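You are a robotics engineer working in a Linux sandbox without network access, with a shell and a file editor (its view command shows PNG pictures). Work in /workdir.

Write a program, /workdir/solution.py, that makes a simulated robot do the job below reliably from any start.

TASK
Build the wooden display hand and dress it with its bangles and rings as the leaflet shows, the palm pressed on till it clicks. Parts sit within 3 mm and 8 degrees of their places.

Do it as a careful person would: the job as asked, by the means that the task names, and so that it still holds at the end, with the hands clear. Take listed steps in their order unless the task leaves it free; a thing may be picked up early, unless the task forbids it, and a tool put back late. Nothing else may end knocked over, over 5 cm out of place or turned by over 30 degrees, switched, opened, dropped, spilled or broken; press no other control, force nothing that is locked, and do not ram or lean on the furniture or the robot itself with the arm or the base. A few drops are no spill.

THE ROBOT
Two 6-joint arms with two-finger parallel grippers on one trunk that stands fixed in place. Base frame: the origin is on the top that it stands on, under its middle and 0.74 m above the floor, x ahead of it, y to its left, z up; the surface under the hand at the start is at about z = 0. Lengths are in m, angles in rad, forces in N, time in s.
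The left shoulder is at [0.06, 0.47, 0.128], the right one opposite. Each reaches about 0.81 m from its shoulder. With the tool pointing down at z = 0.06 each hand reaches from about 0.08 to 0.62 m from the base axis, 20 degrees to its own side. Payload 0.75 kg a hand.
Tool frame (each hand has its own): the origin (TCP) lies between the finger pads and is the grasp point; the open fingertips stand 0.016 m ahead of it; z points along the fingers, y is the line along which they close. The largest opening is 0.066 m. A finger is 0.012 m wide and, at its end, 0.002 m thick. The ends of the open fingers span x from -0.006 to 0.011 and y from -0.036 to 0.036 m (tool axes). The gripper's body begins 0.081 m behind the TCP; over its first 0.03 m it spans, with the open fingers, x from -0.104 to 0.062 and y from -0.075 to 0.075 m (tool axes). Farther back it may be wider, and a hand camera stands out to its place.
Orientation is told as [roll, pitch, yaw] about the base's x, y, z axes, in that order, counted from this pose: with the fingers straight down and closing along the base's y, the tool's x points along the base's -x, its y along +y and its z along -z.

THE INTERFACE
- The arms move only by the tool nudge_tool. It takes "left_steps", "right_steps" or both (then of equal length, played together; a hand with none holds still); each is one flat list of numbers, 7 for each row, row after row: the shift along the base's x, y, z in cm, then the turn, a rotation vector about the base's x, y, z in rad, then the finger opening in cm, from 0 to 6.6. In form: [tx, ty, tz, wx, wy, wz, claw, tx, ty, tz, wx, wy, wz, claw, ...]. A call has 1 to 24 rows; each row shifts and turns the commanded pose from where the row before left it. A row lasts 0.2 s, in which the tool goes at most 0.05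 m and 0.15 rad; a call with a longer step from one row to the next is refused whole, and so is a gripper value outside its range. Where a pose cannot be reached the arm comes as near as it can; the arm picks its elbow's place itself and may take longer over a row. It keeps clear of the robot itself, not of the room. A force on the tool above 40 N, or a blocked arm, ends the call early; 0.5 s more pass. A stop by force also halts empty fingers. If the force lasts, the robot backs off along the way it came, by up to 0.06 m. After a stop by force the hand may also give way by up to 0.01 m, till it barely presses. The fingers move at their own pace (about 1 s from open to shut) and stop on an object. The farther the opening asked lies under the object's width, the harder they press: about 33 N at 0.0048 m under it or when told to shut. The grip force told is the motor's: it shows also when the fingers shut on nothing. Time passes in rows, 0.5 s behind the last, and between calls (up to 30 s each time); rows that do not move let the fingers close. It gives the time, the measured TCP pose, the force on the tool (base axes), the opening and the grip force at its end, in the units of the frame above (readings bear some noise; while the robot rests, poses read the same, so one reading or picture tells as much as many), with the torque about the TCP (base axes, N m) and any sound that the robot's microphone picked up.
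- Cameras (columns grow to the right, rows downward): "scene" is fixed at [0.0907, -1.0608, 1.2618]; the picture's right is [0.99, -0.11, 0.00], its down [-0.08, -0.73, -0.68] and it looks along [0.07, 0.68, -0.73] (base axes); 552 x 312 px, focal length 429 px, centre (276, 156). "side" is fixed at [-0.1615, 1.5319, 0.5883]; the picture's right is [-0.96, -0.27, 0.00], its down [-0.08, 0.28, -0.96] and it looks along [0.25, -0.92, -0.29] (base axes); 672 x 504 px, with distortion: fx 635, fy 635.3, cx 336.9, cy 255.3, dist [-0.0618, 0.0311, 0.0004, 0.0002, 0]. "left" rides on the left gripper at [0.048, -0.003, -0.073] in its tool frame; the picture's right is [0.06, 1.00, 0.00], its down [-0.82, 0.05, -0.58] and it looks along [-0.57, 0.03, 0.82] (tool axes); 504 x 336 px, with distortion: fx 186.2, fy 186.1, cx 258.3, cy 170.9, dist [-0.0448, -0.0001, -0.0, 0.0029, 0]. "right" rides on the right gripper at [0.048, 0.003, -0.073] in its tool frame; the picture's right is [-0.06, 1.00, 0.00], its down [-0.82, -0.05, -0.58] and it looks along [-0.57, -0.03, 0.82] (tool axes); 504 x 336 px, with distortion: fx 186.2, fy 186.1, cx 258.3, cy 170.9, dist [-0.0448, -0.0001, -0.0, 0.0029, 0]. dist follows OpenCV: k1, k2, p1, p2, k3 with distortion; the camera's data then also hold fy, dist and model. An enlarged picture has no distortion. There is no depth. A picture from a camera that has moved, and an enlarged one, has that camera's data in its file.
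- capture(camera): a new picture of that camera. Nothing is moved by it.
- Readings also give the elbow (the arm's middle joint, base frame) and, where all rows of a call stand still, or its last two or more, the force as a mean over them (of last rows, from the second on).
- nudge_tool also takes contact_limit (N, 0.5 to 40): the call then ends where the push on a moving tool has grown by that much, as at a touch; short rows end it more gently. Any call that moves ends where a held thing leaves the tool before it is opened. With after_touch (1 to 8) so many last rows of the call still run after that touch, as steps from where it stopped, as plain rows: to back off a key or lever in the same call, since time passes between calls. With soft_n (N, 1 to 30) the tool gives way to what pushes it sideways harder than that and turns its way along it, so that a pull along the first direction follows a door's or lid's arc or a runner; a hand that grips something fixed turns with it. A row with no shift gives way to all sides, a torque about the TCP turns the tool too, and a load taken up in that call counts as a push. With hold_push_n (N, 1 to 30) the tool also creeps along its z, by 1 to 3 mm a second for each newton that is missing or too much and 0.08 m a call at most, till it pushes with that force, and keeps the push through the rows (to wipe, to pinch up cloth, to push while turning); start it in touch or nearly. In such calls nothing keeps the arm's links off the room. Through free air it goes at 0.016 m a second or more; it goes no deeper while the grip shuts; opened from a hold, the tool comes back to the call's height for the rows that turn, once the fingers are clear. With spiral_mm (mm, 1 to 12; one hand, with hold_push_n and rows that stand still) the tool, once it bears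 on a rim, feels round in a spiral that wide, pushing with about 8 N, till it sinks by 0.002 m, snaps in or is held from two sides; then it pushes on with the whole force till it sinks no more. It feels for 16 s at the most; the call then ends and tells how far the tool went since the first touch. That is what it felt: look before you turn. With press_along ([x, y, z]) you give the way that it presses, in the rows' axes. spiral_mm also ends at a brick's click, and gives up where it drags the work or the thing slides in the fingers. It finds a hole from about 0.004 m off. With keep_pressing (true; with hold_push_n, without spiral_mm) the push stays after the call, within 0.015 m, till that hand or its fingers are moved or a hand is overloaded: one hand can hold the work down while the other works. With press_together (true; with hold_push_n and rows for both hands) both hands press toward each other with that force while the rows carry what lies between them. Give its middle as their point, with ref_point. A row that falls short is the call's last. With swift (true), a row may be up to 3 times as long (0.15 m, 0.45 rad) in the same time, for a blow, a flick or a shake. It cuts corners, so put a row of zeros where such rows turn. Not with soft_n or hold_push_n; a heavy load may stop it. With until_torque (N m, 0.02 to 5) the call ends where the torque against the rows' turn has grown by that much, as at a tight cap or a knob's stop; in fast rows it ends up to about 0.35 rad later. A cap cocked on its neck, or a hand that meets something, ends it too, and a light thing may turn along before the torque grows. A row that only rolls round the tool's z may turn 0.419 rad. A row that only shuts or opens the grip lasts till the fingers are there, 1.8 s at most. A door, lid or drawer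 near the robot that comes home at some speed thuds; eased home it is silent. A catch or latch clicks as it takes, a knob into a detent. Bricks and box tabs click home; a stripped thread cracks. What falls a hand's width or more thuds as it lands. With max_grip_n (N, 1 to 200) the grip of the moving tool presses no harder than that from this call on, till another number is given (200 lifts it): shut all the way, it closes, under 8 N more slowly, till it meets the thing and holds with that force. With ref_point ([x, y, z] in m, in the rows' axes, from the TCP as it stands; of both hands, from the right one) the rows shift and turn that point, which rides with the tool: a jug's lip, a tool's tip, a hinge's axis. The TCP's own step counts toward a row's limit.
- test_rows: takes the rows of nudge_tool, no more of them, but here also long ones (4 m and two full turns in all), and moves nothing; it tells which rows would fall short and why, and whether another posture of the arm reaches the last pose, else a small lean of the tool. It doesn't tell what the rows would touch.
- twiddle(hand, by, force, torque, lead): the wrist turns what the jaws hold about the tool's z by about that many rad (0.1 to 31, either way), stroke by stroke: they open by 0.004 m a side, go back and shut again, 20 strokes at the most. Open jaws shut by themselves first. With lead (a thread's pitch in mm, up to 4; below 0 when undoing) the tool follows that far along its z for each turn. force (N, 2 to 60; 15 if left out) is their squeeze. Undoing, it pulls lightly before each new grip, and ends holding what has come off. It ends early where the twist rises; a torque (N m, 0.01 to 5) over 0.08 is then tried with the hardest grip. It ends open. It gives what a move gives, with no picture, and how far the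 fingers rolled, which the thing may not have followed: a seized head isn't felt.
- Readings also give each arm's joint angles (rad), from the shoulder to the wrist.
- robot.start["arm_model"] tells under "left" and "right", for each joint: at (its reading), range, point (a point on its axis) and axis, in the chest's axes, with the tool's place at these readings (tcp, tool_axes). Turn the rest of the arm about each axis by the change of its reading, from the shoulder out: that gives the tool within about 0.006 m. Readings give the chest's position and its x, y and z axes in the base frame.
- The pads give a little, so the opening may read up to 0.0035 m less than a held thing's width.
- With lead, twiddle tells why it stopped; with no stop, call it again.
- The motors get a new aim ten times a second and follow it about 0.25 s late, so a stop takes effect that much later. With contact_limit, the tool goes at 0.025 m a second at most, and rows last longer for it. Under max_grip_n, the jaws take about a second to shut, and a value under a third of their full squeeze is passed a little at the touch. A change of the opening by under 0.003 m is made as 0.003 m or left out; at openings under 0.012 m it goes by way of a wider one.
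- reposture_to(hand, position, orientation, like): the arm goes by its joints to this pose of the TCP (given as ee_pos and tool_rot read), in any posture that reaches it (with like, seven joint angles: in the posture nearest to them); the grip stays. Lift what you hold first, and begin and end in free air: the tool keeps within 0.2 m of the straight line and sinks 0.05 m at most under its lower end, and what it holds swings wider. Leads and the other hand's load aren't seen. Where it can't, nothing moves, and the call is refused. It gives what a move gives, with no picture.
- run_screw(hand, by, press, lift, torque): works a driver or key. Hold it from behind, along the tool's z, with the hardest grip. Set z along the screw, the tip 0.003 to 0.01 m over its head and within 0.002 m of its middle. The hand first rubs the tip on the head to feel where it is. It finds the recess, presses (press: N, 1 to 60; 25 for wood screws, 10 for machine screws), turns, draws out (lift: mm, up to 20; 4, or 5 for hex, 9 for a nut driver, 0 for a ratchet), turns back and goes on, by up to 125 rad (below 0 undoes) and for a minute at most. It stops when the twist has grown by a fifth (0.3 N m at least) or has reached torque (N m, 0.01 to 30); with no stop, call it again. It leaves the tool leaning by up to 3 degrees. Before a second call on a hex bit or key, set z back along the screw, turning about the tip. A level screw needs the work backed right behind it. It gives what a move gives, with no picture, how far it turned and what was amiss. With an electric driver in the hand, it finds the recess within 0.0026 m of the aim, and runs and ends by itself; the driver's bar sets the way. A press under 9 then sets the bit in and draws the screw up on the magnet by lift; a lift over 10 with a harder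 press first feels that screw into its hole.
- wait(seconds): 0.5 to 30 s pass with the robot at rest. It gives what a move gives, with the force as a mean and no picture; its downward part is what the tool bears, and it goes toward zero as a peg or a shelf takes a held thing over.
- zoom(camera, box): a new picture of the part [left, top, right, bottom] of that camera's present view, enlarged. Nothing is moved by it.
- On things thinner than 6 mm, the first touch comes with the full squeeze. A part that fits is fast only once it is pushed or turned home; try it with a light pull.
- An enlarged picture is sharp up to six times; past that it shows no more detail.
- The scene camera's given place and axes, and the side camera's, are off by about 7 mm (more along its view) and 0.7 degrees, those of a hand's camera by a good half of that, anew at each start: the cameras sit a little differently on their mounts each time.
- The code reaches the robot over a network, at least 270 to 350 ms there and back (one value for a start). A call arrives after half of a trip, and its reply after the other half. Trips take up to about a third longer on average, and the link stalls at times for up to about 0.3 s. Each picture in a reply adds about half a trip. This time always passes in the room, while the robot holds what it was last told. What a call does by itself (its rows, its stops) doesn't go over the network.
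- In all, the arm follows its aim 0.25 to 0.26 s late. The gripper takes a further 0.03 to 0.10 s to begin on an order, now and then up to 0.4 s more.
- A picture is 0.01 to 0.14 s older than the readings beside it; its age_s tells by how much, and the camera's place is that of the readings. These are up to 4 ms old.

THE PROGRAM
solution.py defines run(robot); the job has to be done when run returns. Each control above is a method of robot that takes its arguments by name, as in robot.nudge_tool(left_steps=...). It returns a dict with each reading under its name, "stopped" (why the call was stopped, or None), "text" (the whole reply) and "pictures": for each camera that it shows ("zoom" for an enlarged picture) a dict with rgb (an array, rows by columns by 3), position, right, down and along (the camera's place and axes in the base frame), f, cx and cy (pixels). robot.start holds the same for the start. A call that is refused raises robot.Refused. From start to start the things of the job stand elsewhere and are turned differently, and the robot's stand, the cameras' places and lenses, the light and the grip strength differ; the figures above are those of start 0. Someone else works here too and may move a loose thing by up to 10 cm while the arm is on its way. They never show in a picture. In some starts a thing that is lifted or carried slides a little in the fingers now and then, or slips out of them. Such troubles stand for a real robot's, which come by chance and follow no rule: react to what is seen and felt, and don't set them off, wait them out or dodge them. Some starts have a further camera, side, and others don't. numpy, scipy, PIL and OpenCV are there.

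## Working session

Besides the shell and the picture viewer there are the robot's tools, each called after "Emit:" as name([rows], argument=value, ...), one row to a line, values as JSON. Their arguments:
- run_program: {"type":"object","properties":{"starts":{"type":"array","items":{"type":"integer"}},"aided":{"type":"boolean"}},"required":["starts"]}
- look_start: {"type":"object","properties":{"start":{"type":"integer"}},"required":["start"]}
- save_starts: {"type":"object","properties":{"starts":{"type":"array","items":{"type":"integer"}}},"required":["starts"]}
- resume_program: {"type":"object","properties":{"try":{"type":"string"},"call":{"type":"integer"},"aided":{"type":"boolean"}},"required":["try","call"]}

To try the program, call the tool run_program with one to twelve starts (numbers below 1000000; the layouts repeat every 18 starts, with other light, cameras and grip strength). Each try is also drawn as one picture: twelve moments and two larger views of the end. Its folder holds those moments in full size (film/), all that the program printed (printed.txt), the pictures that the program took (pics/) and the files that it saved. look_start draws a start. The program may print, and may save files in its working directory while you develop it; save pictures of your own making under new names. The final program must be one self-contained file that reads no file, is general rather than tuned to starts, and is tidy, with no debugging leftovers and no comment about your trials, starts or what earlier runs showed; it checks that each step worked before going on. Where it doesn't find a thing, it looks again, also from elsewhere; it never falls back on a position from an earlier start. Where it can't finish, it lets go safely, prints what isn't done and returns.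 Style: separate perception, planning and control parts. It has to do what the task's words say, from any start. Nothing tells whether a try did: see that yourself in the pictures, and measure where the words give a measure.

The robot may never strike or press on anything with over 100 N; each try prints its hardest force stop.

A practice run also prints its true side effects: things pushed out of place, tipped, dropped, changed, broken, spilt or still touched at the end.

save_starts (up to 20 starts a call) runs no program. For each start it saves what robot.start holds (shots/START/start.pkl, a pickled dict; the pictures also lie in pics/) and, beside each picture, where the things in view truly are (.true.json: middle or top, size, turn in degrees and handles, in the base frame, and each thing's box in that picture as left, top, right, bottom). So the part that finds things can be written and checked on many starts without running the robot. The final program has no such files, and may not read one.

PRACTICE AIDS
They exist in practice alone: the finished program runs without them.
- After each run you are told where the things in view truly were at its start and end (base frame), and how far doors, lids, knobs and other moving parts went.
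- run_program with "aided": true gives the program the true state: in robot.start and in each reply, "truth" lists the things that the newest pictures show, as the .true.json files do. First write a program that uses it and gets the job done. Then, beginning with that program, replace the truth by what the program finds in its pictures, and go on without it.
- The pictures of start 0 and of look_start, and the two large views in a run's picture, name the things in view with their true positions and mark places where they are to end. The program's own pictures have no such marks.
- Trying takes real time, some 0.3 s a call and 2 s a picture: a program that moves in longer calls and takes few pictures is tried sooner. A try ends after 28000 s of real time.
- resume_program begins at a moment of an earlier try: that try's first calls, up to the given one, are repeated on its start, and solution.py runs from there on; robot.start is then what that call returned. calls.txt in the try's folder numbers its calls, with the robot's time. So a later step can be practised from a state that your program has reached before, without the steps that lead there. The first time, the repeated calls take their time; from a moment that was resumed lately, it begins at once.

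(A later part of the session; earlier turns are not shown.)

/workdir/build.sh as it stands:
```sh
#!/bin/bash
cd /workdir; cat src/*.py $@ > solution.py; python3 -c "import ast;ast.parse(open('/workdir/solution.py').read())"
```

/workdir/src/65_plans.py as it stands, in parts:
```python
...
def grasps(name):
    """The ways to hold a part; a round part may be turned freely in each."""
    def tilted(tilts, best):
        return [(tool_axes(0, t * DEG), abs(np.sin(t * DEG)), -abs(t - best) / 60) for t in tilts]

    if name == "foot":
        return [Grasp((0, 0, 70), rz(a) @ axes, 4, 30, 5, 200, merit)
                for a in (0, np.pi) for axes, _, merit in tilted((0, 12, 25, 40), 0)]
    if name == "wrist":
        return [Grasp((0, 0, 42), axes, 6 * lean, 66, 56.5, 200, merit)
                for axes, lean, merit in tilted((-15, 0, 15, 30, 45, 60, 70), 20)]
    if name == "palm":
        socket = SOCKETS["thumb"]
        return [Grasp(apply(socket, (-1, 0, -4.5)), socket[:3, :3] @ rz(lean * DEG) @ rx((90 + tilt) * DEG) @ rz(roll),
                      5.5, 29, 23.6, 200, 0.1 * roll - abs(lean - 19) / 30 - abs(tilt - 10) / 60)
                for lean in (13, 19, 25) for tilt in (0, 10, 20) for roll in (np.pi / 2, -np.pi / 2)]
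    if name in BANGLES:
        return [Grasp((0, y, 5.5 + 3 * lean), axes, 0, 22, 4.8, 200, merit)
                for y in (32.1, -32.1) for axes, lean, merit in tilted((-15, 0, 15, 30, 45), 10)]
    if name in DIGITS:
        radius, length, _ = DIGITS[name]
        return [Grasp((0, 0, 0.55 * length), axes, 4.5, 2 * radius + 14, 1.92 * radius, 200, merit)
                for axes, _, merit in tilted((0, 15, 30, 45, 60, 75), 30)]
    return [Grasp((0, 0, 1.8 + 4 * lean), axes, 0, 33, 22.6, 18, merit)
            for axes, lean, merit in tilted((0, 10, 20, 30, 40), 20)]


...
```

```bash
cd /workdir && cat src/70_arm.py src/80_work.py exp/rig.py exp/e5.py
```

```text
# ======================================================================================
# Control: one arm
# ======================================================================================


class Trouble(Exception):
    """A step did not work."""


class Friction:
    """How far each joint's aim has to lead it, for its sag and its friction. A Kalman filter learns it."""

    LOCAL = 0.004

    def __init__(self, kin):
        self.kin = kin
        self.values = np.r_[0, -4, -2.5, -5, -8, 0, 2.3, 7, 8, 1, 2.5, 2.5, 0, 1.9, 0.3, 20, 1, 0, np.zeros(6)] * 1e-3
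        self.cov = np.diag(np.r_[0, 1, 1, 5, 5, 0, 1, 3, 3, 1, 1.5, 1.5, 0, 0.6, 0.8, 8, 2, 0, np.full(6, 4)] * 1e-3) ** 2

    def terms(self, joints, ways):
        burden = self.kin.burden(joints)
        return np.hstack([np.diag(burden), np.diag(ways), np.diag(ways * np.abs(burden)), np.eye(6)])

    def lead(self, joints, ways):
        return self.terms(joints, ways) @ self.values

    def learn(self, joints, ways, lead, travel):
        """The joints that have just moved show the lead which their way needs."""
        self.cov[-6:, -6:] += np.eye(6) * self.LOCAL ** 2 * min(travel / 0.5 + 0.01, 1)
        for terms, seen in zip(self.terms(joints, ways)[ways != 0], lead[ways != 0]):
            gap = seen - terms @ self.values
            gain = self.cov @ terms / (terms @ self.cov @ terms + 0.0025 ** 2 + 0.1 * gap ** 2)
            self.values = self.values + gain * gap
            self.cov = self.cov - np.outer(gain, terms @ self.cov)


class Arm:
    """Turns the joints' waypoints into rows and keeps the readings."""

    def __init__(self, robot, side, fellows):
        self.robot, self.side, self.fellows = robot, side, fellows
        self.kin = Kinematics(robot.start["arm_model"][side], np.array(robot.start["chest position"]))
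        self.friction = Friction(self.kin)
        self.read(robot.start)
        self.claw = min(self.opening, OPEN)
        self.aim = self.kin.forward(self.joints - (0, 0.010, 0.008, 0, 0, 0))

    def stand_at(self, T):
        self.pose, self.joints = T, self.kin.solve(T)

    def read(self, reply):
        turn = Rotation.from_euler("xyz", reply[self.side + "_tool_rot"]).as_matrix()
        self.stand_at(pose(reply[self.side + "_ee_pos"], turn @ ry(np.pi)))
        self.force = np.array(reply[self.side + "_contact_force"])
        self.opening = reply[self.side + "_opening"]
        self.squeeze = reply[self.side + "_grip_force"]

    def send(self, aims, **options):
        """One call. Returns why it was stopped, if it was."""
        rows = []
        for aim in aims:
            step = step_between(self.aim, aim)
            rows += [*(step[:3] * 100), *step[3:], self.claw * 100]
            self.aim = aim
        self.reply = self.robot.nudge_tool(**{self.side + "_steps": [round(float(x), 5) for x in rows]}, **options)
        for arm in self.fellows.values():
            arm.read(self.reply)
        if self.reply["stopped"]:
            self.aim = self.pose
        return self.reply["stopped"]

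    def grip(self, opening, **options):
        self.claw = float(np.clip(opening, 0, OPEN))
        self.send([self.aim], **options)

    def lead(self):
        return self.kin.solve(self.aim) - self.joints

    def relax(self):
        """Rest where the arm is, without pushing."""
        self.send([self.kin.forward(self.joints + self.friction.lead(self.joints, np.zeros(6)))])

    def follow(self, waypoints, rest=1, free=True, **options):
        """One row for each waypoint. A joint that keeps its way keeps at least the lead that it has."""
        start, lead = self.joints, self.lead()
        push = lead - self.friction.lead(start, np.zeros(6))
        aims, last = [], start
        for joints in waypoints:
            ways = np.sign(joints - last) * (np.abs(joints - last) > 0.0012)
            sag = self.friction.lead(joints, np.zeros(6))
            needed = self.friction.lead(joints, np.ones(6)) - sag
            kept = ways * push * (np.abs(joints - start) < 0.03)
            push = np.where(ways != 0, ways * np.maximum(needed, kept), push)
            last = np.where(ways != 0, joints, last)
            aim, before = self.kin.forward(last + sag + push), aims[-1] if aims else self.aim
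            step = step_between(before, aim)
            n = int(max(norm(step[:3]) / 0.049, norm(step[3:]) / 0.148)) + 1
            aims += [stepped(before, step * (i + 1) / n) for i in range(n)]
        aims += aims[-1:] * rest
        for part in np.array_split(aims, -(-len(aims) // 24)):
            if self.send(part, **options):
                return self.reply["stopped"]
        if free:
            moved = self.joints - (waypoints[-7] if len(waypoints) > 7 else start)
            ways = np.sign(moved) * (np.abs(moved) > 0.005) * (moved * push > 0)
            self.friction.learn(self.joints, ways, self.lead(), np.abs(self.joints - start).max())
        return None

    def travel(self, route, speed=1.0, **options):
        """Along a route of joint waypoints, easing in and out."""
        fine = np.vstack([np.linspace(a, b, 25)[1:] for a, b in zip(route, route[1:])])
        fine = np.vstack([route[0], fine])
        poses = [self.kin.forward(joints) for joints in fine]
        steps = np.array([step_between(a, b) for a, b in zip(poses, poses[1:])])
        rows = np.max([norm(steps[:, :3]) / 0.042, norm(steps[:, 3:]) / 0.135,
                       np.abs(np.diff(fine, axis=0)).max(1) / 0.2], 0) / speed
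        clock = np.r_[0, np.cumsum(rows)]
        n = int(clock[-1]) + 3
        pace = np.minimum(np.minimum(np.arange(n) + 1, np.arange(n)[::-1] + 0.6) / 2.5, 1)
        marks = np.cumsum(pace) / pace.sum() * clock[-1]
        return self.follow(np.array([np.interp(marks, clock, column) for column in fine.T]).T, **options)


class Hands:
    """Moves the hands to true poses, as the belief has them."""

    def __init__(self, arms, belief):
        self.arms, self.belief = arms, belief

    def reading(self, side, joints):
        return joints - self.belief.joint_error(side, joints)

    def go(self, side, joints, speed=1.0, ignore=()):
        """By a free path."""
        route = Room(self.belief, side, max(self.arms[side].opening, self.arms[side].claw), ignore).path(
            self.belief.true_joints(side), joints)
        if route is None:
            raise Trouble(f"the {side} arm has no free path")
        stopped = self.arms[side].travel([self.reading(side, q) for q in route], speed)
        if stopped:
            raise Trouble(f"the {side} arm was stopped on its way: {stopped}")

    def line(self, side, goal, pace=0.012, **options):
        """Straight to a pose, by rows of at most this length."""
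        arm, start = self.arms[side], self.belief.pose(side)
        step = step_between(start, goal)
        n = int(max(norm(step[:3]) / pace, norm(step[3:]) / (6 * pace))) + 1
        route = [self.reading(side, arm.kin.solve(stepped(start, step * (i + 1) / n))) for i in range(n)]
        return arm.follow(route, **options)

    def shift(self, side, shift, pace=0.012, **options):
        return self.line(side, shifted(self.belief.pose(side), shift), pace, **options)

    def levers(self, side, point):
        """How the joints shift and turn a point that rides on the hand."""
        J = self.arms[side].kin.jacobian(self.belief.true_joints(side))
        J[:3] += np.cross(J[3:].T, self.belief.pose(side)[:3, :3] @ point).T
        return J

    def settle(self, side, goal, point, axis=UP, across=0.5 * MM, along=1.8 * MM, tries=8):
        """Work a point that rides on the hand to its place; the light joints do the fine work."""
        arm = self.arms[side]
        weights = np.eye(6) / (1.3 * DEG)
        weights[:3, :3] = (np.eye(3) - np.outer(axis, axis)) / across + np.outer(axis, axis) / along
        for attempt in range(tries + 1):
            error = weights @ step_between(self.belief.pose(side) @ pose(point), goal @ pose(point))
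            if max(norm(error[:3]), norm(error[3:])) < 1 + 0.1 * attempt:
                return True
            if attempt == tries:
                return False
            J = weights @ self.levers(side, point)
            reluctance = np.diag(np.square([120, 150, 120, 30, 30, 30])) / max(1, error @ error / 9)
            change = np.linalg.solve(J.T @ J + reluctance, J.T @ error)
            if arm.follow([arm.joints + np.clip(0.85 * change, -0.08, 0.08)]):
                raise Trouble(f"the {side} hand met something")

    def dip(self, side, goal, point, axis, gap, depth):
        """Enter a hole with the shoulder joint alone, so that no other joint jerks the point aside."""
        way = self.levers(side, point)[:3, 1]
        rate = -way @ axis
        self.settle(side, shifted(goal, -way * gap / rate), point, unit(way))
        gap = (apply(self.belief.pose(side), point) - apply(goal, point)) @ axis
        arm = self.arms[side]
        return arm.follow(np.linspace(arm.joints, arm.joints + np.eye(6)[1] * (gap + depth) / rate, 5)[1:], free=False)


# ======================================================================================
# Control: the steps of the work
# ======================================================================================


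class Work:
    """Takes parts and seats them, one hand working and the other one watching."""

    def __init__(self, arms, belief, eyes):
        self.arms, self.belief, self.eyes = arms, belief, eyes
        self.hands, self.planner = Hands(arms, belief), Planner(belief)

    def park(self, side):
        kin = self.arms[side].kin
        y = np.sign(kin.shoulder[1])
        self.hands.go(side, kin.solve(pose(kin.shoulder + (0.22, -0.02 * y, 0.15), tool_axes(-0.1 * y, 0))))

    def reach(self, side, poses):
        """Go to the first of some tool poses, with the other arm out of the way of all of them."""
        kin, here = self.arms[side].kin, self.belief.true_joints(side)
        joints = [kin.solve(T) for T in poses]
        shared, alone = Room(self.belief, side), Room(self.belief, side, alone=True)
        if any(shared.clearance(q) < min(alone.clearance(q), 0.04) for q in (*joints, *np.linspace(here, joints[0], 12))):
            self.park(other_side(side))
        self.hands.go(side, joints[0])

    def watch(self, side, point, axis, poses):
        """Bring the other hand's camera to see a point from the side, across the working hand's own view."""
        mate = other_side(side)
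        own = unit(np.cross(axis, np.cross(self.belief.pose(side + " camera")[:3, 3] - point, axis)))
        room = Room(self.belief, mate, reserved=[self.arms[side].kin.solve(T) for T in poses])
        joints = room.viewpoint(self.belief.true_joints(mate), self.belief.locals[mate + " camera"], point,
                                lambda way: 2.5 * (way @ own) ** 2 + 2 * abs(way @ axis - 0.35))
        if joints is None:
            raise Trouble("there is no free view of the work")
        self.arms[mate].claw = OPEN
        self.hands.go(mate, joints)

    def grasp(self, side, name, grasp, hold):
        belief, arm = self.belief, self.arms[side]
        at = lambda back: belief.pose(name) @ hold @ pose(-UP * back)
        arm.claw = max(grasp.opening, 0.045)
        self.reach(side, [at(0) @ STAND_OFF, at(0)])
        belief.loosen(name, spread((1.5, 1.5, 0), (0, 0, 1)))
        if not self.eyes.look(side, [name]):
            raise Trouble(f"the {name} is not where it was")
        arm.claw = grasp.opening
        self.hands.line(side, at(0.024))
        if not self.eyes.look(side, [name], margin=0.012):
            raise Trouble(f"the {name} is not where it was")
        axis = belief.pose(side)[:3, 2]
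        self.hands.settle(side, at(0.016), TIP, axis, 0.8 * MM, 3 * MM)
        self.hands.line(side, at(0), 0.004, free=False)
        if name != "palm":
            self.hands.settle(side, at(0), TIP, axis, MM, MM, 4)
        arm.grip(0, max_grip_n=grasp.squeeze)
        if not -0.004 < arm.opening - grasp.width < 0.002:
            raise Trouble(f"the jaws did not close on the {name}")
        belief.hang(name, side, spread(1.2, 2.5), TIP)

    def let_go(self, side, name, bearer, deviations, by=0.008):
        arm = self.arms[side]
        self.belief.hang(name, bearer, deviations)
        arm.grip(arm.opening + by)
        self.hands.line(side, self.belief.pose(side) @ STAND_OFF, 0.008)

    def slide_foot(self):
        belief, goal = self.belief, self.planner.foot_place()
        for _ in range(4):
            step = step_between(belief.pose("foot"), goal)
            if norm(step[:3]) < 0.02 and norm(step[3:]) < 8 * DEG:
                return
            side, grasp, way = self.planner.foot_stroke(goal)
            self.grasp(side, "foot", grasp, grasp.pose)
            hold = belief.between("foot", side)
            self.hands.shift(side, UP * 0.007, 0.004, free=False)
            route = [self.hands.reading(side, self.arms[side].kin.solve(shifted(T @ hold, UP * 0.007))) for T in way]
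            self.arms[side].travel([self.arms[side].joints, *route], 0.35, free=False)
            self.eyes.look(side, ["foot"])
            self.arms[side].relax()
            T = belief.pose("foot")
            belief.put("foot", None, pose(T[:3, 3] * (1, 1, 0), rz(heading(T[:3, 0]))), np.zeros(6))
            self.let_go(side, "foot", None, spread((3, 3, 0.1), (0.05, 0.05, 3)), 0.03)
            self.eyes.look(side, ["foot"])

    def take(self, name):
        side, grasp, hold = self.planner.fetching(name)
        self.grasp(side, name, grasp, hold)
        self.hands.shift(side, UP * 0.024, 0.004, rest=0, free=False)
        self.hands.shift(side, UP * 0.035)
        self.eyes.look(side, [name])
        return side

    def offset(self, name):
        """Where a part's leading end is, and where its axis points, in the frame of its seat."""
        seat = SEATS[name]
        T = inverse(seat.pose) @ self.belief.between(seat.bearer, name)
        return apply(T, seat.nose) - seat.nose, T[:3, 2]

    def sight(self, side, name):
        """Look at a held part and its bearer with both cameras."""
        belief, seat = self.belief, SEATS[name]
        belief.loosen(name, spread(0.5, 0.7), TIP)
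        belief.loosen(seat.bearer, spread((0.3, 0.3, 0.05), 0.1))
        mouth = apply(belief.pose(seat.bearer) @ seat.lifted(seat.entry), seat.nose)
        points = np.vstack([apply(belief.pose(name), KIT[name].skin), mouth, mouth - UP * 0.02])
        for camera in (other_side(side), side):
            picture = self.eyes.picture(camera, points, 0.015)
            for thing in dict.fromkeys(("foot", "wrist", "palm", seat.bearer, name)):
                if thing == name or belief.root(thing) is None and norm(belief.middle(thing) - mouth) < 0.13:
                    self.eyes.confirm(picture, thing)

    def fit(self, side, name):
        belief, seat, arm = self.belief, SEATS[name], self.arms[side]
        _, turn = self.planner.seating(side, name, belief.between(name, side), arm.opening)
        at = lambda height: belief.pose(seat.bearer) @ seat.lifted(height) @ turn @ belief.between(name, side)
        nose = lambda: apply(belief.between(side, name), seat.nose)
        mouth = belief.pose(seat.bearer) @ seat.lifted(seat.entry) @ pose(seat.nose)
        poses = [at(seat.entry + HOVER), at(seat.release), at(seat.release) @ STAND_OFF]
        self.reach(side, poses)
        self.watch(side, mouth[:3, 3], mouth[:3, 2], poses)
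        belief.loosen(name, spread(1.5, 2), TIP)
        self.sight(side, name)
        self.hands.line(side, at(seat.entry + 0.008), 0.006)
        for _ in range(4):
            self.sight(side, name)
            self.hands.dip(side, at(seat.entry), nose(), mouth[:3, 2], 0.004, 0.007)
            self.sight(side, name)
            if self.offset(name)[0][2] < seat.entry - 0.0025:
                break
            self.hands.line(side, at(seat.entry + 0.006), 0.003, free=False)
        else:
            raise Trouble(f"the {name} did not go on")
        while self.offset(name)[0][2] > seat.release + 0.03:
            height = self.offset(name)[0][2]
            self.hands.line(side, at(height - 0.025), 0.004, free=False)
            self.sight(side, name)
            if self.offset(name)[0][2] > height - 0.005:
                raise Trouble("stuck")
        for _ in range(3):
            self.hands.line(side, at(seat.release - 0.002), 0.003, free=False)
            self.sight(side, name)
            if self.offset(name)[0][2] < seat.release + 0.001:
                break
        self.let_go(side, name, seat.bearer, spread(1.5, 2))
        if seat.release:
            belief.put(name, seat.bearer, seat.pose, spread((1, 1, 3), (3, 3, 0)))
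        self.eyes.look(other_side(side), [name], [seat.bearer])

    def press(self, name, point, force):
        """Push on a point of a part with the shut fingertips. Returns whether it snapped home."""
        belief = self.belief
        side, hold = self.planner.pressing(name, point)
        arm = self.arms[side]
        at = lambda height: belief.pose(name) @ shifted(hold, UP * height)
        arm.claw = 0.04
        self.reach(side, [at(0.04), at(0)])
        self.eyes.look(side, [name])
        arm.grip(0, max_grip_n=200)
        axis = belief.pose(name)[:3, 2]
        self.hands.line(side, at(0.006), 0.006)
        self.hands.settle(side, at(0.005), TIP, axis, MM, 2.5 * MM)
        start, snapped = arm.aim, False
        for depth in np.arange(0.012, 0.012 + force / 700, 0.005):
            stopped = arm.send([shifted(start, -axis * d) for d in (depth - 0.0025, depth)])
            snapped = "snap" in arm.reply.get("heard", "")
            if snapped or stopped or arm.force @ axis > force + 4:
                break
        arm.send([stepped(arm.aim, step_between(arm.aim, start) * share) for share in np.linspace(0.2, 1, 5)])
        self.hands.line(side, at(0.045), 0.008)
        return snapped


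import pickle, time, sys
np.set_printoptions(precision=1,suppress=True,linewidth=170)
_src=open('/workdir/dev.py').read()
exec(_src[_src.index('def truth_scene'):_src.index('def fit_group')])
def fmt(T): 
    d=pose_twist(T); return f"{(d[:3]/MM).round(1)} {(d[3:]/DEG).round(1)}"
class Tap:
    """dev wrapper: counts calls, keeps truth, prints unusual reply lines"""
    def __init__(s,robot): s.r=robot; s.start=robot.start; s.Refused=robot.Refused; s.n=0; s.truth=robot.start.get('truth'); s.t=0
    def __getattr__(s,k):
        def f(**a):
            s.n+=1; r=getattr(s.r,k)(**a)
            if r.get('truth'): s.truth=r['truth']
            s.t=r.get('time',s.t)
            if k not in('zoom','capture'):
                x=[l for l in r['text'].split('\n') if not l.startswith(('time','left_','right_','chest','head pan','left joints','right joints'))]
                if x or r['stopped']: print(f'  [{s.n}] REPLY',r['stopped'],x)
            return r
        return f
_absorb=Belief.absorb; _fitinit=Fit.__init__; _pic=Eyes.picture; TAP=[None]; SHOTS=[]
def _p(self,side,*a,**k):
    flush(); p=_pic(self,side,*a,**k); p.n=TAP[0].n; SHOTS.append((p,[])); return p
def _f(self,picture,shape,*a,**k):
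    _fitinit(self,picture,shape,*a,**k); self.used=False
    if SHOTS and SHOTS[-1][0] is picture: SHOTS[-1][1].append(self)
def _a(self,name,fit):
    fit.used=True; _absorb(self,name,fit)
_confirm=Eyes.confirm; _efit=Eyes.fit; LAST=[None]
def _ef(self,picture,name,*a,**k):
    LAST[0]=_efit(self,picture,name,*a,**k); return LAST[0]
def _c(self,picture,name,*a,**k):
    r=_confirm(self,picture,name,*a,**k); f=LAST[0]
    if f.share>0.05: print(f"    [{picture.n}] {picture.camera[0]} {name}: {'ok' if r else 'NO'} sup {f.support:.2f} sh {f.share:.2f} sur {getattr(f,'surprise',0):.1f} d {(f.twist[:3]/MM).round(1)} -> {fmt(self.belief.locals[name])}")
    return r
def flush():
    while SHOTS:
        p,fits=SHOTS.pop(); im=p.rgb.copy()
        for f in fits:
            if len(f.outline) and (f.used or len(fits)<8):
                for x,w in zip(f.outline.at(f.placed)[1],np.resize(getattr(f,'weights',[0]),len(f.outline))):
                    if p.holds(x): im[int(x[1]+.5),int(x[0]+.5)]=((0,255,255) if w>0.4 else (0,0,255)) if f.used else (255,0,255)
        cv2.imwrite(f'v{p.n:04d}.png',im[...,::-1])
Eyes.picture=_p; Fit.__init__=_f; Belief.absorb=_a; Eyes.confirm=_c; Eyes.fit=_ef
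def all_truth(robot):
    import json,glob
    foot=[t for t in robot.start['truth'] if t['name']=='display foot'][0]['centre']
    return robot.start['truth']
def rig(robot):
    robot=TAP[0]=Tap(robot); arms={}
    for s in('left','right'): arms[s]=Arm(robot,s,arms)
    B=Belief(arms); return robot,arms,B,Eyes(robot,arms,B),Hands(arms,B)
def seed(B,truth):
    S=truth_scene(truth); flat=spread((3,3,0.1),(0.05,0.05,2))
    get=lambda n:[T for a,T,m in S if m==n]
    for k,n in (('foot','display foot'),('wrist','wooden wrist'),('palm','wooden palm'),('thumb','wooden thumb')): B.put(k,None,get(n)[0],flat)
    B.loosen('palm',spread(0.7,0.7))
    for k,T in zip(BANGLES,get('resin bangle')): B.put(k,None,T,flat)
    B.put('board',None,get('long wooden finger')[0]@pose((0,-.0335,-.022)),flat)
    for k,i in (('index',0),('little',1),('middle',2),('third',4)): B.put(k,'board',pose(np.array(BOARD_HOLES[i])*MM),spread((.4,.4,.2),(1,1,0)))
    for (k,_,_),p in zip(RINGS,BOARD_POSTS): B.put(k,'board',pose(np.array(p)*MM),spread((.5,.5,.2),.2))
    for t in truth:
        if t['name']=='leaflet': B.put('leaflet',None,pose((*t['centre'][:2],0),rz(t['yaw']*DEG)),flat)
def tr(name):
    return [(t['centre'],t['yaw'],t['tilt']) for t in TAP[0].truth if name in t['name']]

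_send=Arm.send; MOVES=[]
def _s(self,aims,**o):
    r=_send(self,aims,**o); lead=self.kin.solve(self.aim)-self.joints
    MOVES.append(dict(n=TAP[0].n,side=self.side,aim=self.aim,q=self.joints,F=self.force,T=self.reply[self.side+'_torque'],leads=np.array([self.friction.lead(self.joints,k*np.ones(6)) for k in(-1,1)])))
    who=[f.name for f in __import__('traceback').extract_stack()[-6:-1] if f.name not in('follow','send','run','<module>')]
    print(f"  [{TAP[0].n}] {TAP[0].t:.0f}s {self.side[0]} {'.'.join(who[-3:])} rows {len(aims)} F {self.force} lead {(lead*1e3).round().astype(int)} op {self.opening*1e3:.1f}/{self.squeeze:.0f}")
    return r
Arm.send=_s
if 'Work' in globals():
    _sight=Work.sight
    def _si(self,side,name,*a,**k):
        o0=self.offset(name); r=_sight(self,side,name,*a,**k); o=self.offset(name)
        print(f'  OFFSET {name} before {(o0[0]/MM).round(1)} now {(o[0]/MM).round(1)} tilt {(o[1][:2]/DEG).round(1)} entry {SEATS[name].entry/MM:.0f}'); return r
    Work.sight=_si

class _P(pickle.Pickler):
    def persistent_id(s,o):
        if isinstance(o,Tap): return 'robot'
        if isinstance(o,type) and globals().get(o.__name__) is o and o.__module__==Tap.__module__: return o.__name__
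class _U(pickle.Unpickler):
    def persistent_load(s,k): return TAP[0] if k=='robot' else globals()[k]
def save(obj):
    flush(); _P(open(f'state{TAP[0].n}.pkl','wb')).dump((TAP[0].n,obj)); print('STATE',TAP[0].n)
def restore(robot,path):
    TAP[0]=Tap(robot); TAP[0].n,obj=_U(open(path,'rb')).load(); return TAP[0],obj
def run(robot):
    robot,arms,B,E,H=rig(robot); seed(B,robot.start['truth']); W=Work(arms,B,E)
    try:
        for s,y in (('right',-1),('left',1)):
            print(E.find_jaws(Picture(robot.start['pictures'][s],s+' camera'),s))
            H.shift(s,UP*0.05,0.03); W.park(s)
        for s,y in (('left',1),('right',-1)):
            for P,az,tilt in (((0.3,0.25,0.25),-1.5,-10),((0.25,0.2,0.24),0,-15),((0.3,0.35,0.22),-1,20)):
                H.go(s,arms[s].kin.solve(pose(np.array(P)*(1,y,1),tool_axes(az*y,tilt*DEG))))
                p=E.picture(s); print(E.find_jaws(p,s))
                for n in ('foot','board','palm','wrist',*BANGLES): E.confirm(p,n)
            print('errors',B.errors[s][:6]/DEG)
        print('===== foot'); W.slide_foot(); print('TRUE',tr('foot'))
        for name in SEATS:
            print('=====',name); save(W)
            s=W.take(name); W.fit(s,name); print('TRUE',tr(name.split()[-1] if name not in FINGERS else 'finger'),tr('foot'),'offset',W.offset(name)[0]/MM)
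            if name=='palm': print('PRESS',W.press('palm',np.array((-0.005,0,0.092)),31))
    finally: flush(); pickle.dump(MOVES,open('moves.pkl','wb'))
```

```bash
cd /workdir && cat dev.py mont.py t9.py t10.py t12.py; ls runs shots; ls runs/011_start8 | head -80
```

```text
import glob,pickle,sys,time
for _f in sorted(glob.glob('/workdir/src/*.py')): exec(compile(open(_f).read(),_f,'exec'))
from mont import mont
np.set_printoptions(precision=3,suppress=True,linewidth=170)
def show(ims,cols=3,scale=1): mont(list(ims),'/workdir/tmp/m.png',cols,scale)
def load(run): return pickle.load(open(f'/workdir/runs/{run}/log.pkl','rb'))
import json
def loadpic(path):
    p=json.load(open(path+'.json')); p={k:(np.array(v) if isinstance(v,list) else v) for k,v in p.items()}
    p['rgb']=cv2.imread(path+'.png')[...,::-1].copy(); return p
def proj(p,P):
    d=np.asarray(P)-p['position']; z=d@p['along']
    return np.stack([p['f']*(d@p['right'])/z+p['cx'],p['f']*(d@p['down'])/z+p['cy']],-1)
def rectify(p,O,U,V,ur,vr,s=8,grid=5,gain=1.0,pf=None):
    u=np.arange(ur[0]*s,ur[1]*s)/s; v=np.arange(vr[1]*s,vr[0]*s,-1)/s
    P=np.array(O)+u[None,:,None]*MM*np.array(U)+v[:,None,None]*MM*np.array(V)
    m=(pf(P) if pf else proj(p,P)).astype(np.float32)
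    im=np.clip(cv2.remap(p['rgb'],m[...,0],m[...,1],cv2.INTER_CUBIC)*gain,0,255).astype(np.uint8)
    for a in range(int(np.ceil(ur[0]/grid))*grid,ur[1],grid):
        for b in range(int(np.ceil(vr[0]/grid))*grid,vr[1],grid):
            cv2.circle(im,(int((a-ur[0])*s),int((vr[1]-b)*s)),1,(0,0,255) if a%10 or b%10 else (0,255,255),-1)
            if a==0 and b%10==0: cv2.putText(im,str(b),(0,int((vr[1]-b)*s)+4),0,0.4,(0,255,0))
            if b==0 and a%10==0: cv2.putText(im,str(a),(int((a-ur[0])*s)-6,im.shape[0]-3),0,0.4,(0,255,0))
    return im
def truth_scene(truth):
    S=[]
    for t in truth:
        n=t['name']; C=np.array(t['centre']); R=rz(t['yaw']*DEG)@rx(t['tilt']*DEG)
        sh={'display foot':FOOT,'wooden wrist':WRIST,'resin bangle':BANGLE,'band ring':RING,'wooden palm':PALM,'peg board':BOARD,'wooden thumb':DIGIT_SHAPES['thumb'],'medium wooden finger':DIGIT_SHAPES['index'],'long wooden finger':DIGIT_SHAPES['middle'],'short wooden finger':DIGIT_SHAPES['little']}.get(n)
        if sh is None: continue
        T=pose(C-R@sh.middle,R)
        if t['tilt']==0: T[2,3]=t['foot_top_z'][0]-sh.corners[:,2].min()
        S.append((sh,T,n))
    return S
def draw(pic,items,scale=1,others=None):
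    im=cv2.resize(pic.rgb,None,fx=scale,fy=scale,interpolation=cv2.INTER_CUBIC)
    for i,(sh,M) in enumerate(items):
        o=Outline(pic,sh,M,[x for x in (others or items) if x[1] is not M],spacing=5/scale)
        _,px,n=o.at(M)
        for p,r in zip((px+0.5)*scale-0.5,o.rim): cv2.circle(im,tuple(np.round(p*16).astype(int)),10,(0,255,255) if r else (0,80,255),-1,cv2.LINE_AA,4)
    return im
def fit_group(pic,items,C,search=25):
    """items: (shape, world pose); returns the camera's pose."""
    V=inverse(C)
    for it,reach in enumerate((0,10,6,4,3)):
        pl=[(s,V@T) for s,T in items]
        O=[Outline(pic,s,M,[x for x in pl if x[1] is not M],3) for s,M in pl]
        k=[i for i,o in enumerate(O) if len(o)]
        A=[O[i].at(pl[i][1]) for i in k]; seen,px,n=(np.vstack([a[j] for a in A]) for j in range(3))
        if not reach:
            best=None
            for a in np.arange(-6,7,1.5)*DEG:
                s2=seen@rz(a).T; p2=pic.project(s2); ok=pic.holds(p2)
                sc=cv2.GaussianBlur(pic.match(p2[ok],n[ok],search),(0,0),1.5); y,x=np.unravel_index(sc.argmax(),sc.shape)
                if best is None or sc.max()>best[0]:
                    m=p2.mean(0); best=(sc.max(),swing(np.r_[pic.rays(m),1],np.r_[pic.rays(m+(x-search,y-search)),1])@rz(a))
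            V=pose((0,0,0),best[1])@V; continue
        off,st=pic.steps(px,n,reach); D=np.eye(4)
        for sig in np.geomspace(reach/1.5,max(reach/4,0.6),6):
            s2=apply(D,seen); e=off-((pic.project(s2)-px)*n).sum(1)[:,None]
            w=np.minimum(st/0.15,1)**2*np.exp(-e**2/2/sig**2); w=w/(w.sum(1,keepdims=True)+0.15)
            J=cslopes(pic,s2,n); H=J.T@(J*w.sum(1)[:,None])
            D=twist_pose(np.linalg.solve(H+np.diag([1e5]*3+[1e3]*3)*sig**2,J.T@(w*e).sum(1)))@D
        V=D@V
    return inverse(V),float((w.sum(1)>0.4).mean()),H

def cslopes(pic,seen,normals):
    g=np.c_[normals,-(normals*seen[:,:2]).sum(1)/seen[:,2]]*(pic.f/seen[:,2:]); return np.c_[g,np.cross(seen,g)]
import sys
from PIL import Image, ImageDraw
def mont(files,out,cols=3,scale=1,label=True):
    ims=[Image.open(f).convert('RGB') if isinstance(f,str) else Image.fromarray(f) for f in files]
    ims=[i.resize((int(i.width*scale),int(i.height*scale)),Image.LANCZOS) for i in ims]
    w=max(i.width for i in ims);h=max(i.height for i in ims)
    W=Image.new('RGB',(w*min(cols,len(ims)),h*((len(ims)+cols-1)//cols)))
    for k,i in enumerate(ims):
        if label and isinstance(files[k],str): ImageDraw.Draw(i).text((2,2),files[k].split('/')[-1],fill=(0,255,255))
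        W.paste(i,((k%cols)*w,(k//cols)*h))
    W.save(out)
if __name__=='__main__':
    mont(sys.argv[3:],'/workdir/tmp/m.png',int(sys.argv[1]),float(sys.argv[2]))
from dev import *
from truth_all import things
src=open('exp/rig.py').read(); exec(src[src.index('def seed'):src.index('def tr(')])
def world(s):
    class R: pass
    r=R(); r.start=pickle.load(open(f'shots/{s}/start.pkl','rb')); arms={}
    for k in('left','right'): arms[k]=Arm(r,k,arms)
    B=Belief(arms); E=Eyes(r,arms,B)
    T=[]
    for t in things(s):
        if not any(u['name']==t['name'] and norm(np.array(u['centre'])-t['centre'])<0.01 for u in T): T.append(t)
    seed(B,T)
    if 'leaflet' not in B: B.put('leaflet',None,pose((0.6,0.3,0),rz(-np.pi/2)),spread(1,1))
    return B,E
if __name__=='__main__':
  for s in map(int,sys.argv[1:]):
    B,E=world(s); P=Planner(B); t=time.time()
    F=P.foot_place(); print('---',s,'foot',B.pose('foot')[:2,3],round(heading(B.pose('foot')[:3,0])/DEG),'->',F[:2,3],round(heading(F[:3,0])/DEG),'merit %.2f %.2f'%(P.foot_merit(B.pose('foot')),P.foot_merit(F)),'%.1fs'%(time.time()-t),end=' ')
    for k in range(4):
        if norm(step_between(B.pose('foot'),F))<0.01: break
        c=P.foot_stroke(F)
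        if c is None: print('NO STROKE'); break
        print(c[0],len(c[2]),end=' '); B.locals['foot']=c[2][-1]
    print(); t=time.time(); out=''
    for n,seat in SEATS.items():
        c=P.fetching(n)
        if c is None: out+=f' {n}: NONE |'
        else:
            side,g,hold=c; out+=f' {n[:5]} {side[0]} t{angle_between(g.pose[:3,2],-UP)/DEG:.0f} {P.picking(side,n,g)[0]:.1f} {P.seating(side,n,g.pose,g.width)[0]:.1f} |'
        B.put(n,seat.bearer,seat.pose,spread(1,1))
    print(out,'%.1fs'%(time.time()-t))
from dev import *
M=[m for m in pickle.load(open(f'runs/{sys.argv[1]}/moves.pkl','rb')) if m['side']==sys.argv[2]]
a,b=map(int,sys.argv[3:5])
np.set_printoptions(formatter={'int':lambda x:'%4d'%x})
for p,m in zip(M,M[1:]):
    if a<=m['n']<=b:
        d=pickle.load(open('shots/8/start.pkl','rb')); K=Kinematics(d['arm_model'][m['side']],np.array(d['chest position']))
        i=lambda v:(v*1e3).round().astype(int)
        print(m['n'],'moved',i(m['q']-p['q']),'lead',i(K.solve(m['aim'])-m['q']),'lo',i(m['leads'][0]),'hi',i(m['leads'][1]))
from dev import *
M=[m for m in pickle.load(open(f'runs/{sys.argv[1]}/moves.pkl','rb')) if m['side']==sys.argv[2]]
a,b=map(int,sys.argv[3:5]); d=pickle.load(open('shots/8/start.pkl','rb')); K=Kinematics(d['arm_model'][sys.argv[2]],np.array(d['chest position']))
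f=lambda s:f'{(s[:3]/MM).round(1)} {(s[3:]/DEG).round(1)}'
for p,m in zip(M,M[1:]):
    if a<=m['n']<=b: print(m['n'],'moved',f(step_between(K.forward(p['q']),K.forward(m['q']))),'aim',f(step_between(p['aim'],m['aim'])),m['q'].round(2))
runs:
002_start15
003_start10
004_start10
005_start16
005_start8
006_start4
007_start8
008_start8
009_start8
010_start5
010_start8
011_start8

shots:
0
1
10
11
12
13
14
15
16
17
2
3
4
5
6
7
8
9
calls.txt
film
film.png
moves.pkl
pics
printed.txt
solution.py
v0006.png
v0008.png
v0010.png
v0012.png
v0014.png
v0016.png
v0018.png
v0020.png
v0029.png
v0033.png
v0035.png
v0037.png
v0049.png
v0052.png
v0053.png
v0055.png
v0056.png
v0060.png
v0061.png
v0063.png
v0064.png
v0066.png
v0067.png
v0069.png
v0070.png
v0072.png
v0073.png
v0075.png
v0076.png
v0079.png
v0081.png
v0083.png
v0093.png
v0096.png
v0097.png
v0099.png
v0100.png
v0105.png
v0106.png
v0108.png
v0109.png
v0112.png
v0114.png
v0116.png
v0125.png
v0128.png
v0129.png
v0131.png
v0132.png
v0141.png
v0142.png
v0144.png
v0145.png
v0148.png
v0150.png
v0152.png
v0162.png
v0165.png
v0166.png
v0168.png
v0169.png
v0175.png
v0176.png
v0178.png
v0179.png
v0182.png
v0185.png
v0187.png
v0194.png
v0198.png
v0199.png
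v0201.png
v0202.png
```

```bash
cd /workdir && sed -i 's/5.5, 29, 23.6, 200, 0.1 \* roll/5.5, 29, 23.6, 200, -0.1 * roll/' src/65_plans.py && ./build.sh exp/rig.py exp/e5.py && grep -n "0.1 \* roll" solution.py
```

```text
957:                      5.5, 29, 23.6, 200, -0.1 * roll - abs(lean - 19) / 30 - abs(tilt - 10) / 60)
```

Emit:
run_program(starts=[8], aided=true)

```text
start 8: the program ran to its end; ended at 838 s after 582 calls; force stops 0; side effects: none; picture: runs/012_start8/film.png
truly, at the start (base frame, m): display foot middle [0.272, -0.022, 0.06], turned 114.0 degrees; wooden wrist middle [0.139, -0.184, 0.038], turned 77.0 degrees; resin bangle middle [0.231, -0.367, 0.008], turned -142.0 degrees; resin bangle middle [0.368, -0.48, 0.008], turned -122.0 degrees; resin bangle middle [0.49, -0.232, 0.008], turned -73.0 degrees; wooden thumb middle [0.407, 0.013, 0.032], turned -65.0 degrees; medium wooden finger middle [0.262, 0.271, 0.049], turned -110.0 degrees; long wooden finger middle [0.233, 0.19, 0.056], turned -110.0 degrees; medium wooden finger middle [0.205, 0.109, 0.049], turned -110.0 degrees; short wooden finger middle [0.248, 0.231, 0.041], turned -110.0 degrees; band ring middle [0.178, 0.21, 0.023], turned -110.0 degrees; band ring middle [0.154, 0.144, 0.023], turned -110.0 degrees; band ring middle [0.201, 0.276, 0.023], turned -110.0 degrees; wooden palm middle [0.341, -0.218, 0.015], turned -160.0 degrees; peg board middle [0.202, 0.202, 0.012], turned -110.0 degrees; leaflet middle [0.57, 0.189, 0.133], turned -88.0 degrees
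truly, at the end (base frame, m): display foot middle [0.316, 0.084, 0.06], turned 163.0 degrees; wooden wrist middle [0.317, 0.086, 0.058], turned 124.0 degrees; resin bangle middle [0.316, 0.086, 0.028], turned 6.0 degrees; resin bangle middle [0.315, 0.086, 0.043], turned 143.0 degrees; resin bangle middle [0.316, 0.086, 0.058], turned -123.0 degrees; wooden thumb middle [0.386, 0.062, 0.172], turned -109.0 degrees; medium wooden finger middle [0.349, 0.073, 0.211], turned -89.0 degrees; long wooden finger middle [0.327, 0.081, 0.221], turned -62.0 degrees; medium wooden finger middle [0.305, 0.087, 0.211], turned -145.0 degrees; short wooden finger middle [0.283, 0.094, 0.2], turned -47.0 degrees; band ring middle [0.305, 0.087, 0.189], turned -118.0 degrees; band ring middle [0.306, 0.087, 0.198], turned -4.0 degrees; band ring middle [0.349, 0.072, 0.189], turned -29.0 degrees; wooden palm middle [0.33, 0.08, 0.141], turned 163.0 degrees; peg board middle [0.201, 0.201, 0.012], turned -110.0 degrees; leaflet middle [0.57, 0.189, 0.133], turned -88.0 degrees
 sup 0.87 sh 0.16 sur 1.1 d [-0.1  0.1 -0. ] -> [ 0.4  0.  96. ] [ 0.4 -0.1 -0.2]
    [573] l third: ok sup 0.89 sh 0.65 sur 2.8 d [-0.4  0.1 -0.3] -> [ 8.9  0.3 88.9] [-0.8  0.1 56.8]
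    [573] l blue ring: ok sup 0.85 sh 0.99 sur 0.9 d [-0.  -0.1 -0.2] -> [ 7.6  0.1 18.3] [ -18.3 -158.     2. ]
  OFFSET blue ring before [ 0.3  1.4 51.3] now [ 0.8  1.4 51.8] tilt [0.7 2.3] entry 57
  [574] 829s l fit.line rows 8 F [  4.7 -11.5   3.8] lead [  4 -33  -3   5  -8   1] op 21.6/16
    [575] r third: ok sup 0.88 sh 0.31 sur 2.1 d [-0.  -0.2  0.6] -> [ 9.   0.2 89. ] [-0.8  0.3 56.7]
    [575] r blue ring: ok sup 0.98 sh 0.31 sur 1.1 d [ 0.2  1.  -0.3] -> [ 7.6  0.3 18.3] [ -18.4 -157.9    2.8]
    [576] l palm: NO sup 1.00 sh 0.06 sur 1.6 d [ 1.1 -1.2 -0.4] -> [ 0.3  0.  96. ] [ 0.4 -0.1 -0.2]
    [576] l third: ok sup 0.83 sh 0.61 sur 1.7 d [-0.2 -0.3 -0.2] -> [ 9.   0.2 89. ] [-1.   0.4 56.8]
    [576] l blue ring: ok sup 0.80 sh 0.70 sur 0.7 d [ 0.1 -0.1 -0. ] -> [ 7.6  0.2 18.5] [ -17.7 -157.8    3.1]
  OFFSET blue ring before [ 1.7  0.4 27.5] now [ 1.3 -0.  27.5] tilt [0.  0.9] entry 57
  [577] 833s l fit.line rows 9 F [  5.  -11.2   2.9] lead [  4 -32  -6   5  -4  -2] op 21.6/16
    [578] r palm: NO sup 0.79 sh 0.10 sur 5.3 d [-3.  -1.2  0.1] -> [ 0.3  0.  96. ] [ 0.4 -0.1 -0.2]
    [578] r third: NO sup 0.94 sh 0.15 sur 3.6 d [-0.3  2.1 -0. ] -> [ 9.   0.2 89. ] [-1.   0.4 56.8]
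    [578] r blue ring: ok sup 0.96 sh 0.27 sur 0.9 d [ 0.2  0.2 -0.1] -> [ 7.5  0.2 18.4] [ -17.5 -157.4    3.8]
    [579] l palm: NO sup 0.94 sh 0.08 sur 4.7 d [ 2.4  0.2 -1.4] -> [ 0.3  0.  96. ] [ 0.4 -0.1 -0.2]
    [579] l third: ok sup 0.86 sh 0.67 sur 1.5 d [-0.4 -0.3  0.5] -> [ 9.   0.2 89. ] [-1.1  0.4 56.9]
    [579] l blue ring: ok sup 0.95 sh 0.32 sur 1.7 d [ 0.  -0.3 -0.5] -> [ 7.6  0.2 18.6] [ -18.1 -157.1    3.3]
  OFFSET blue ring before [-0.1  0.8  5.9] now [0.3 0.9 5.4] tilt [-0.5  0.3] entry 57
  [580] 835s l fit.let_go.grip rows 1 F [  4.4 -11.2   3.5] lead [  3 -30  -9   6   1  -3] op 29.4/0
  [581] 838s l fit.let_go.line rows 8 F [ 1.  -0.9 -5.4] lead [  0 -30 -19   4   7   3] op 29.4/0
    [582] r third: ok sup 0.86 sh 0.25 sur 3.6 d [-0.1  1.  -1.6] -> [ 8.8  0.2 89. ] [-1.1  0.5 57. ]
    [582] r blue ring: ok sup 0.95 sh 0.48 sur 1.2 d [-0.5 -0.4  0.8] -> [-0.5 -0.3  9.8] [ 2.3 -2.1  0. ]
TRUE [([0.305, 0.087, 0.189], -118.0, 0), ([0.306, 0.087, 0.198], -4.0, 0), ([0.349, 0.072, 0.189], -29.0, 0)] [([0.316, 0.084, 0.06], 163.0, 0)] offset [-0.5 -0.3  0.8]
```

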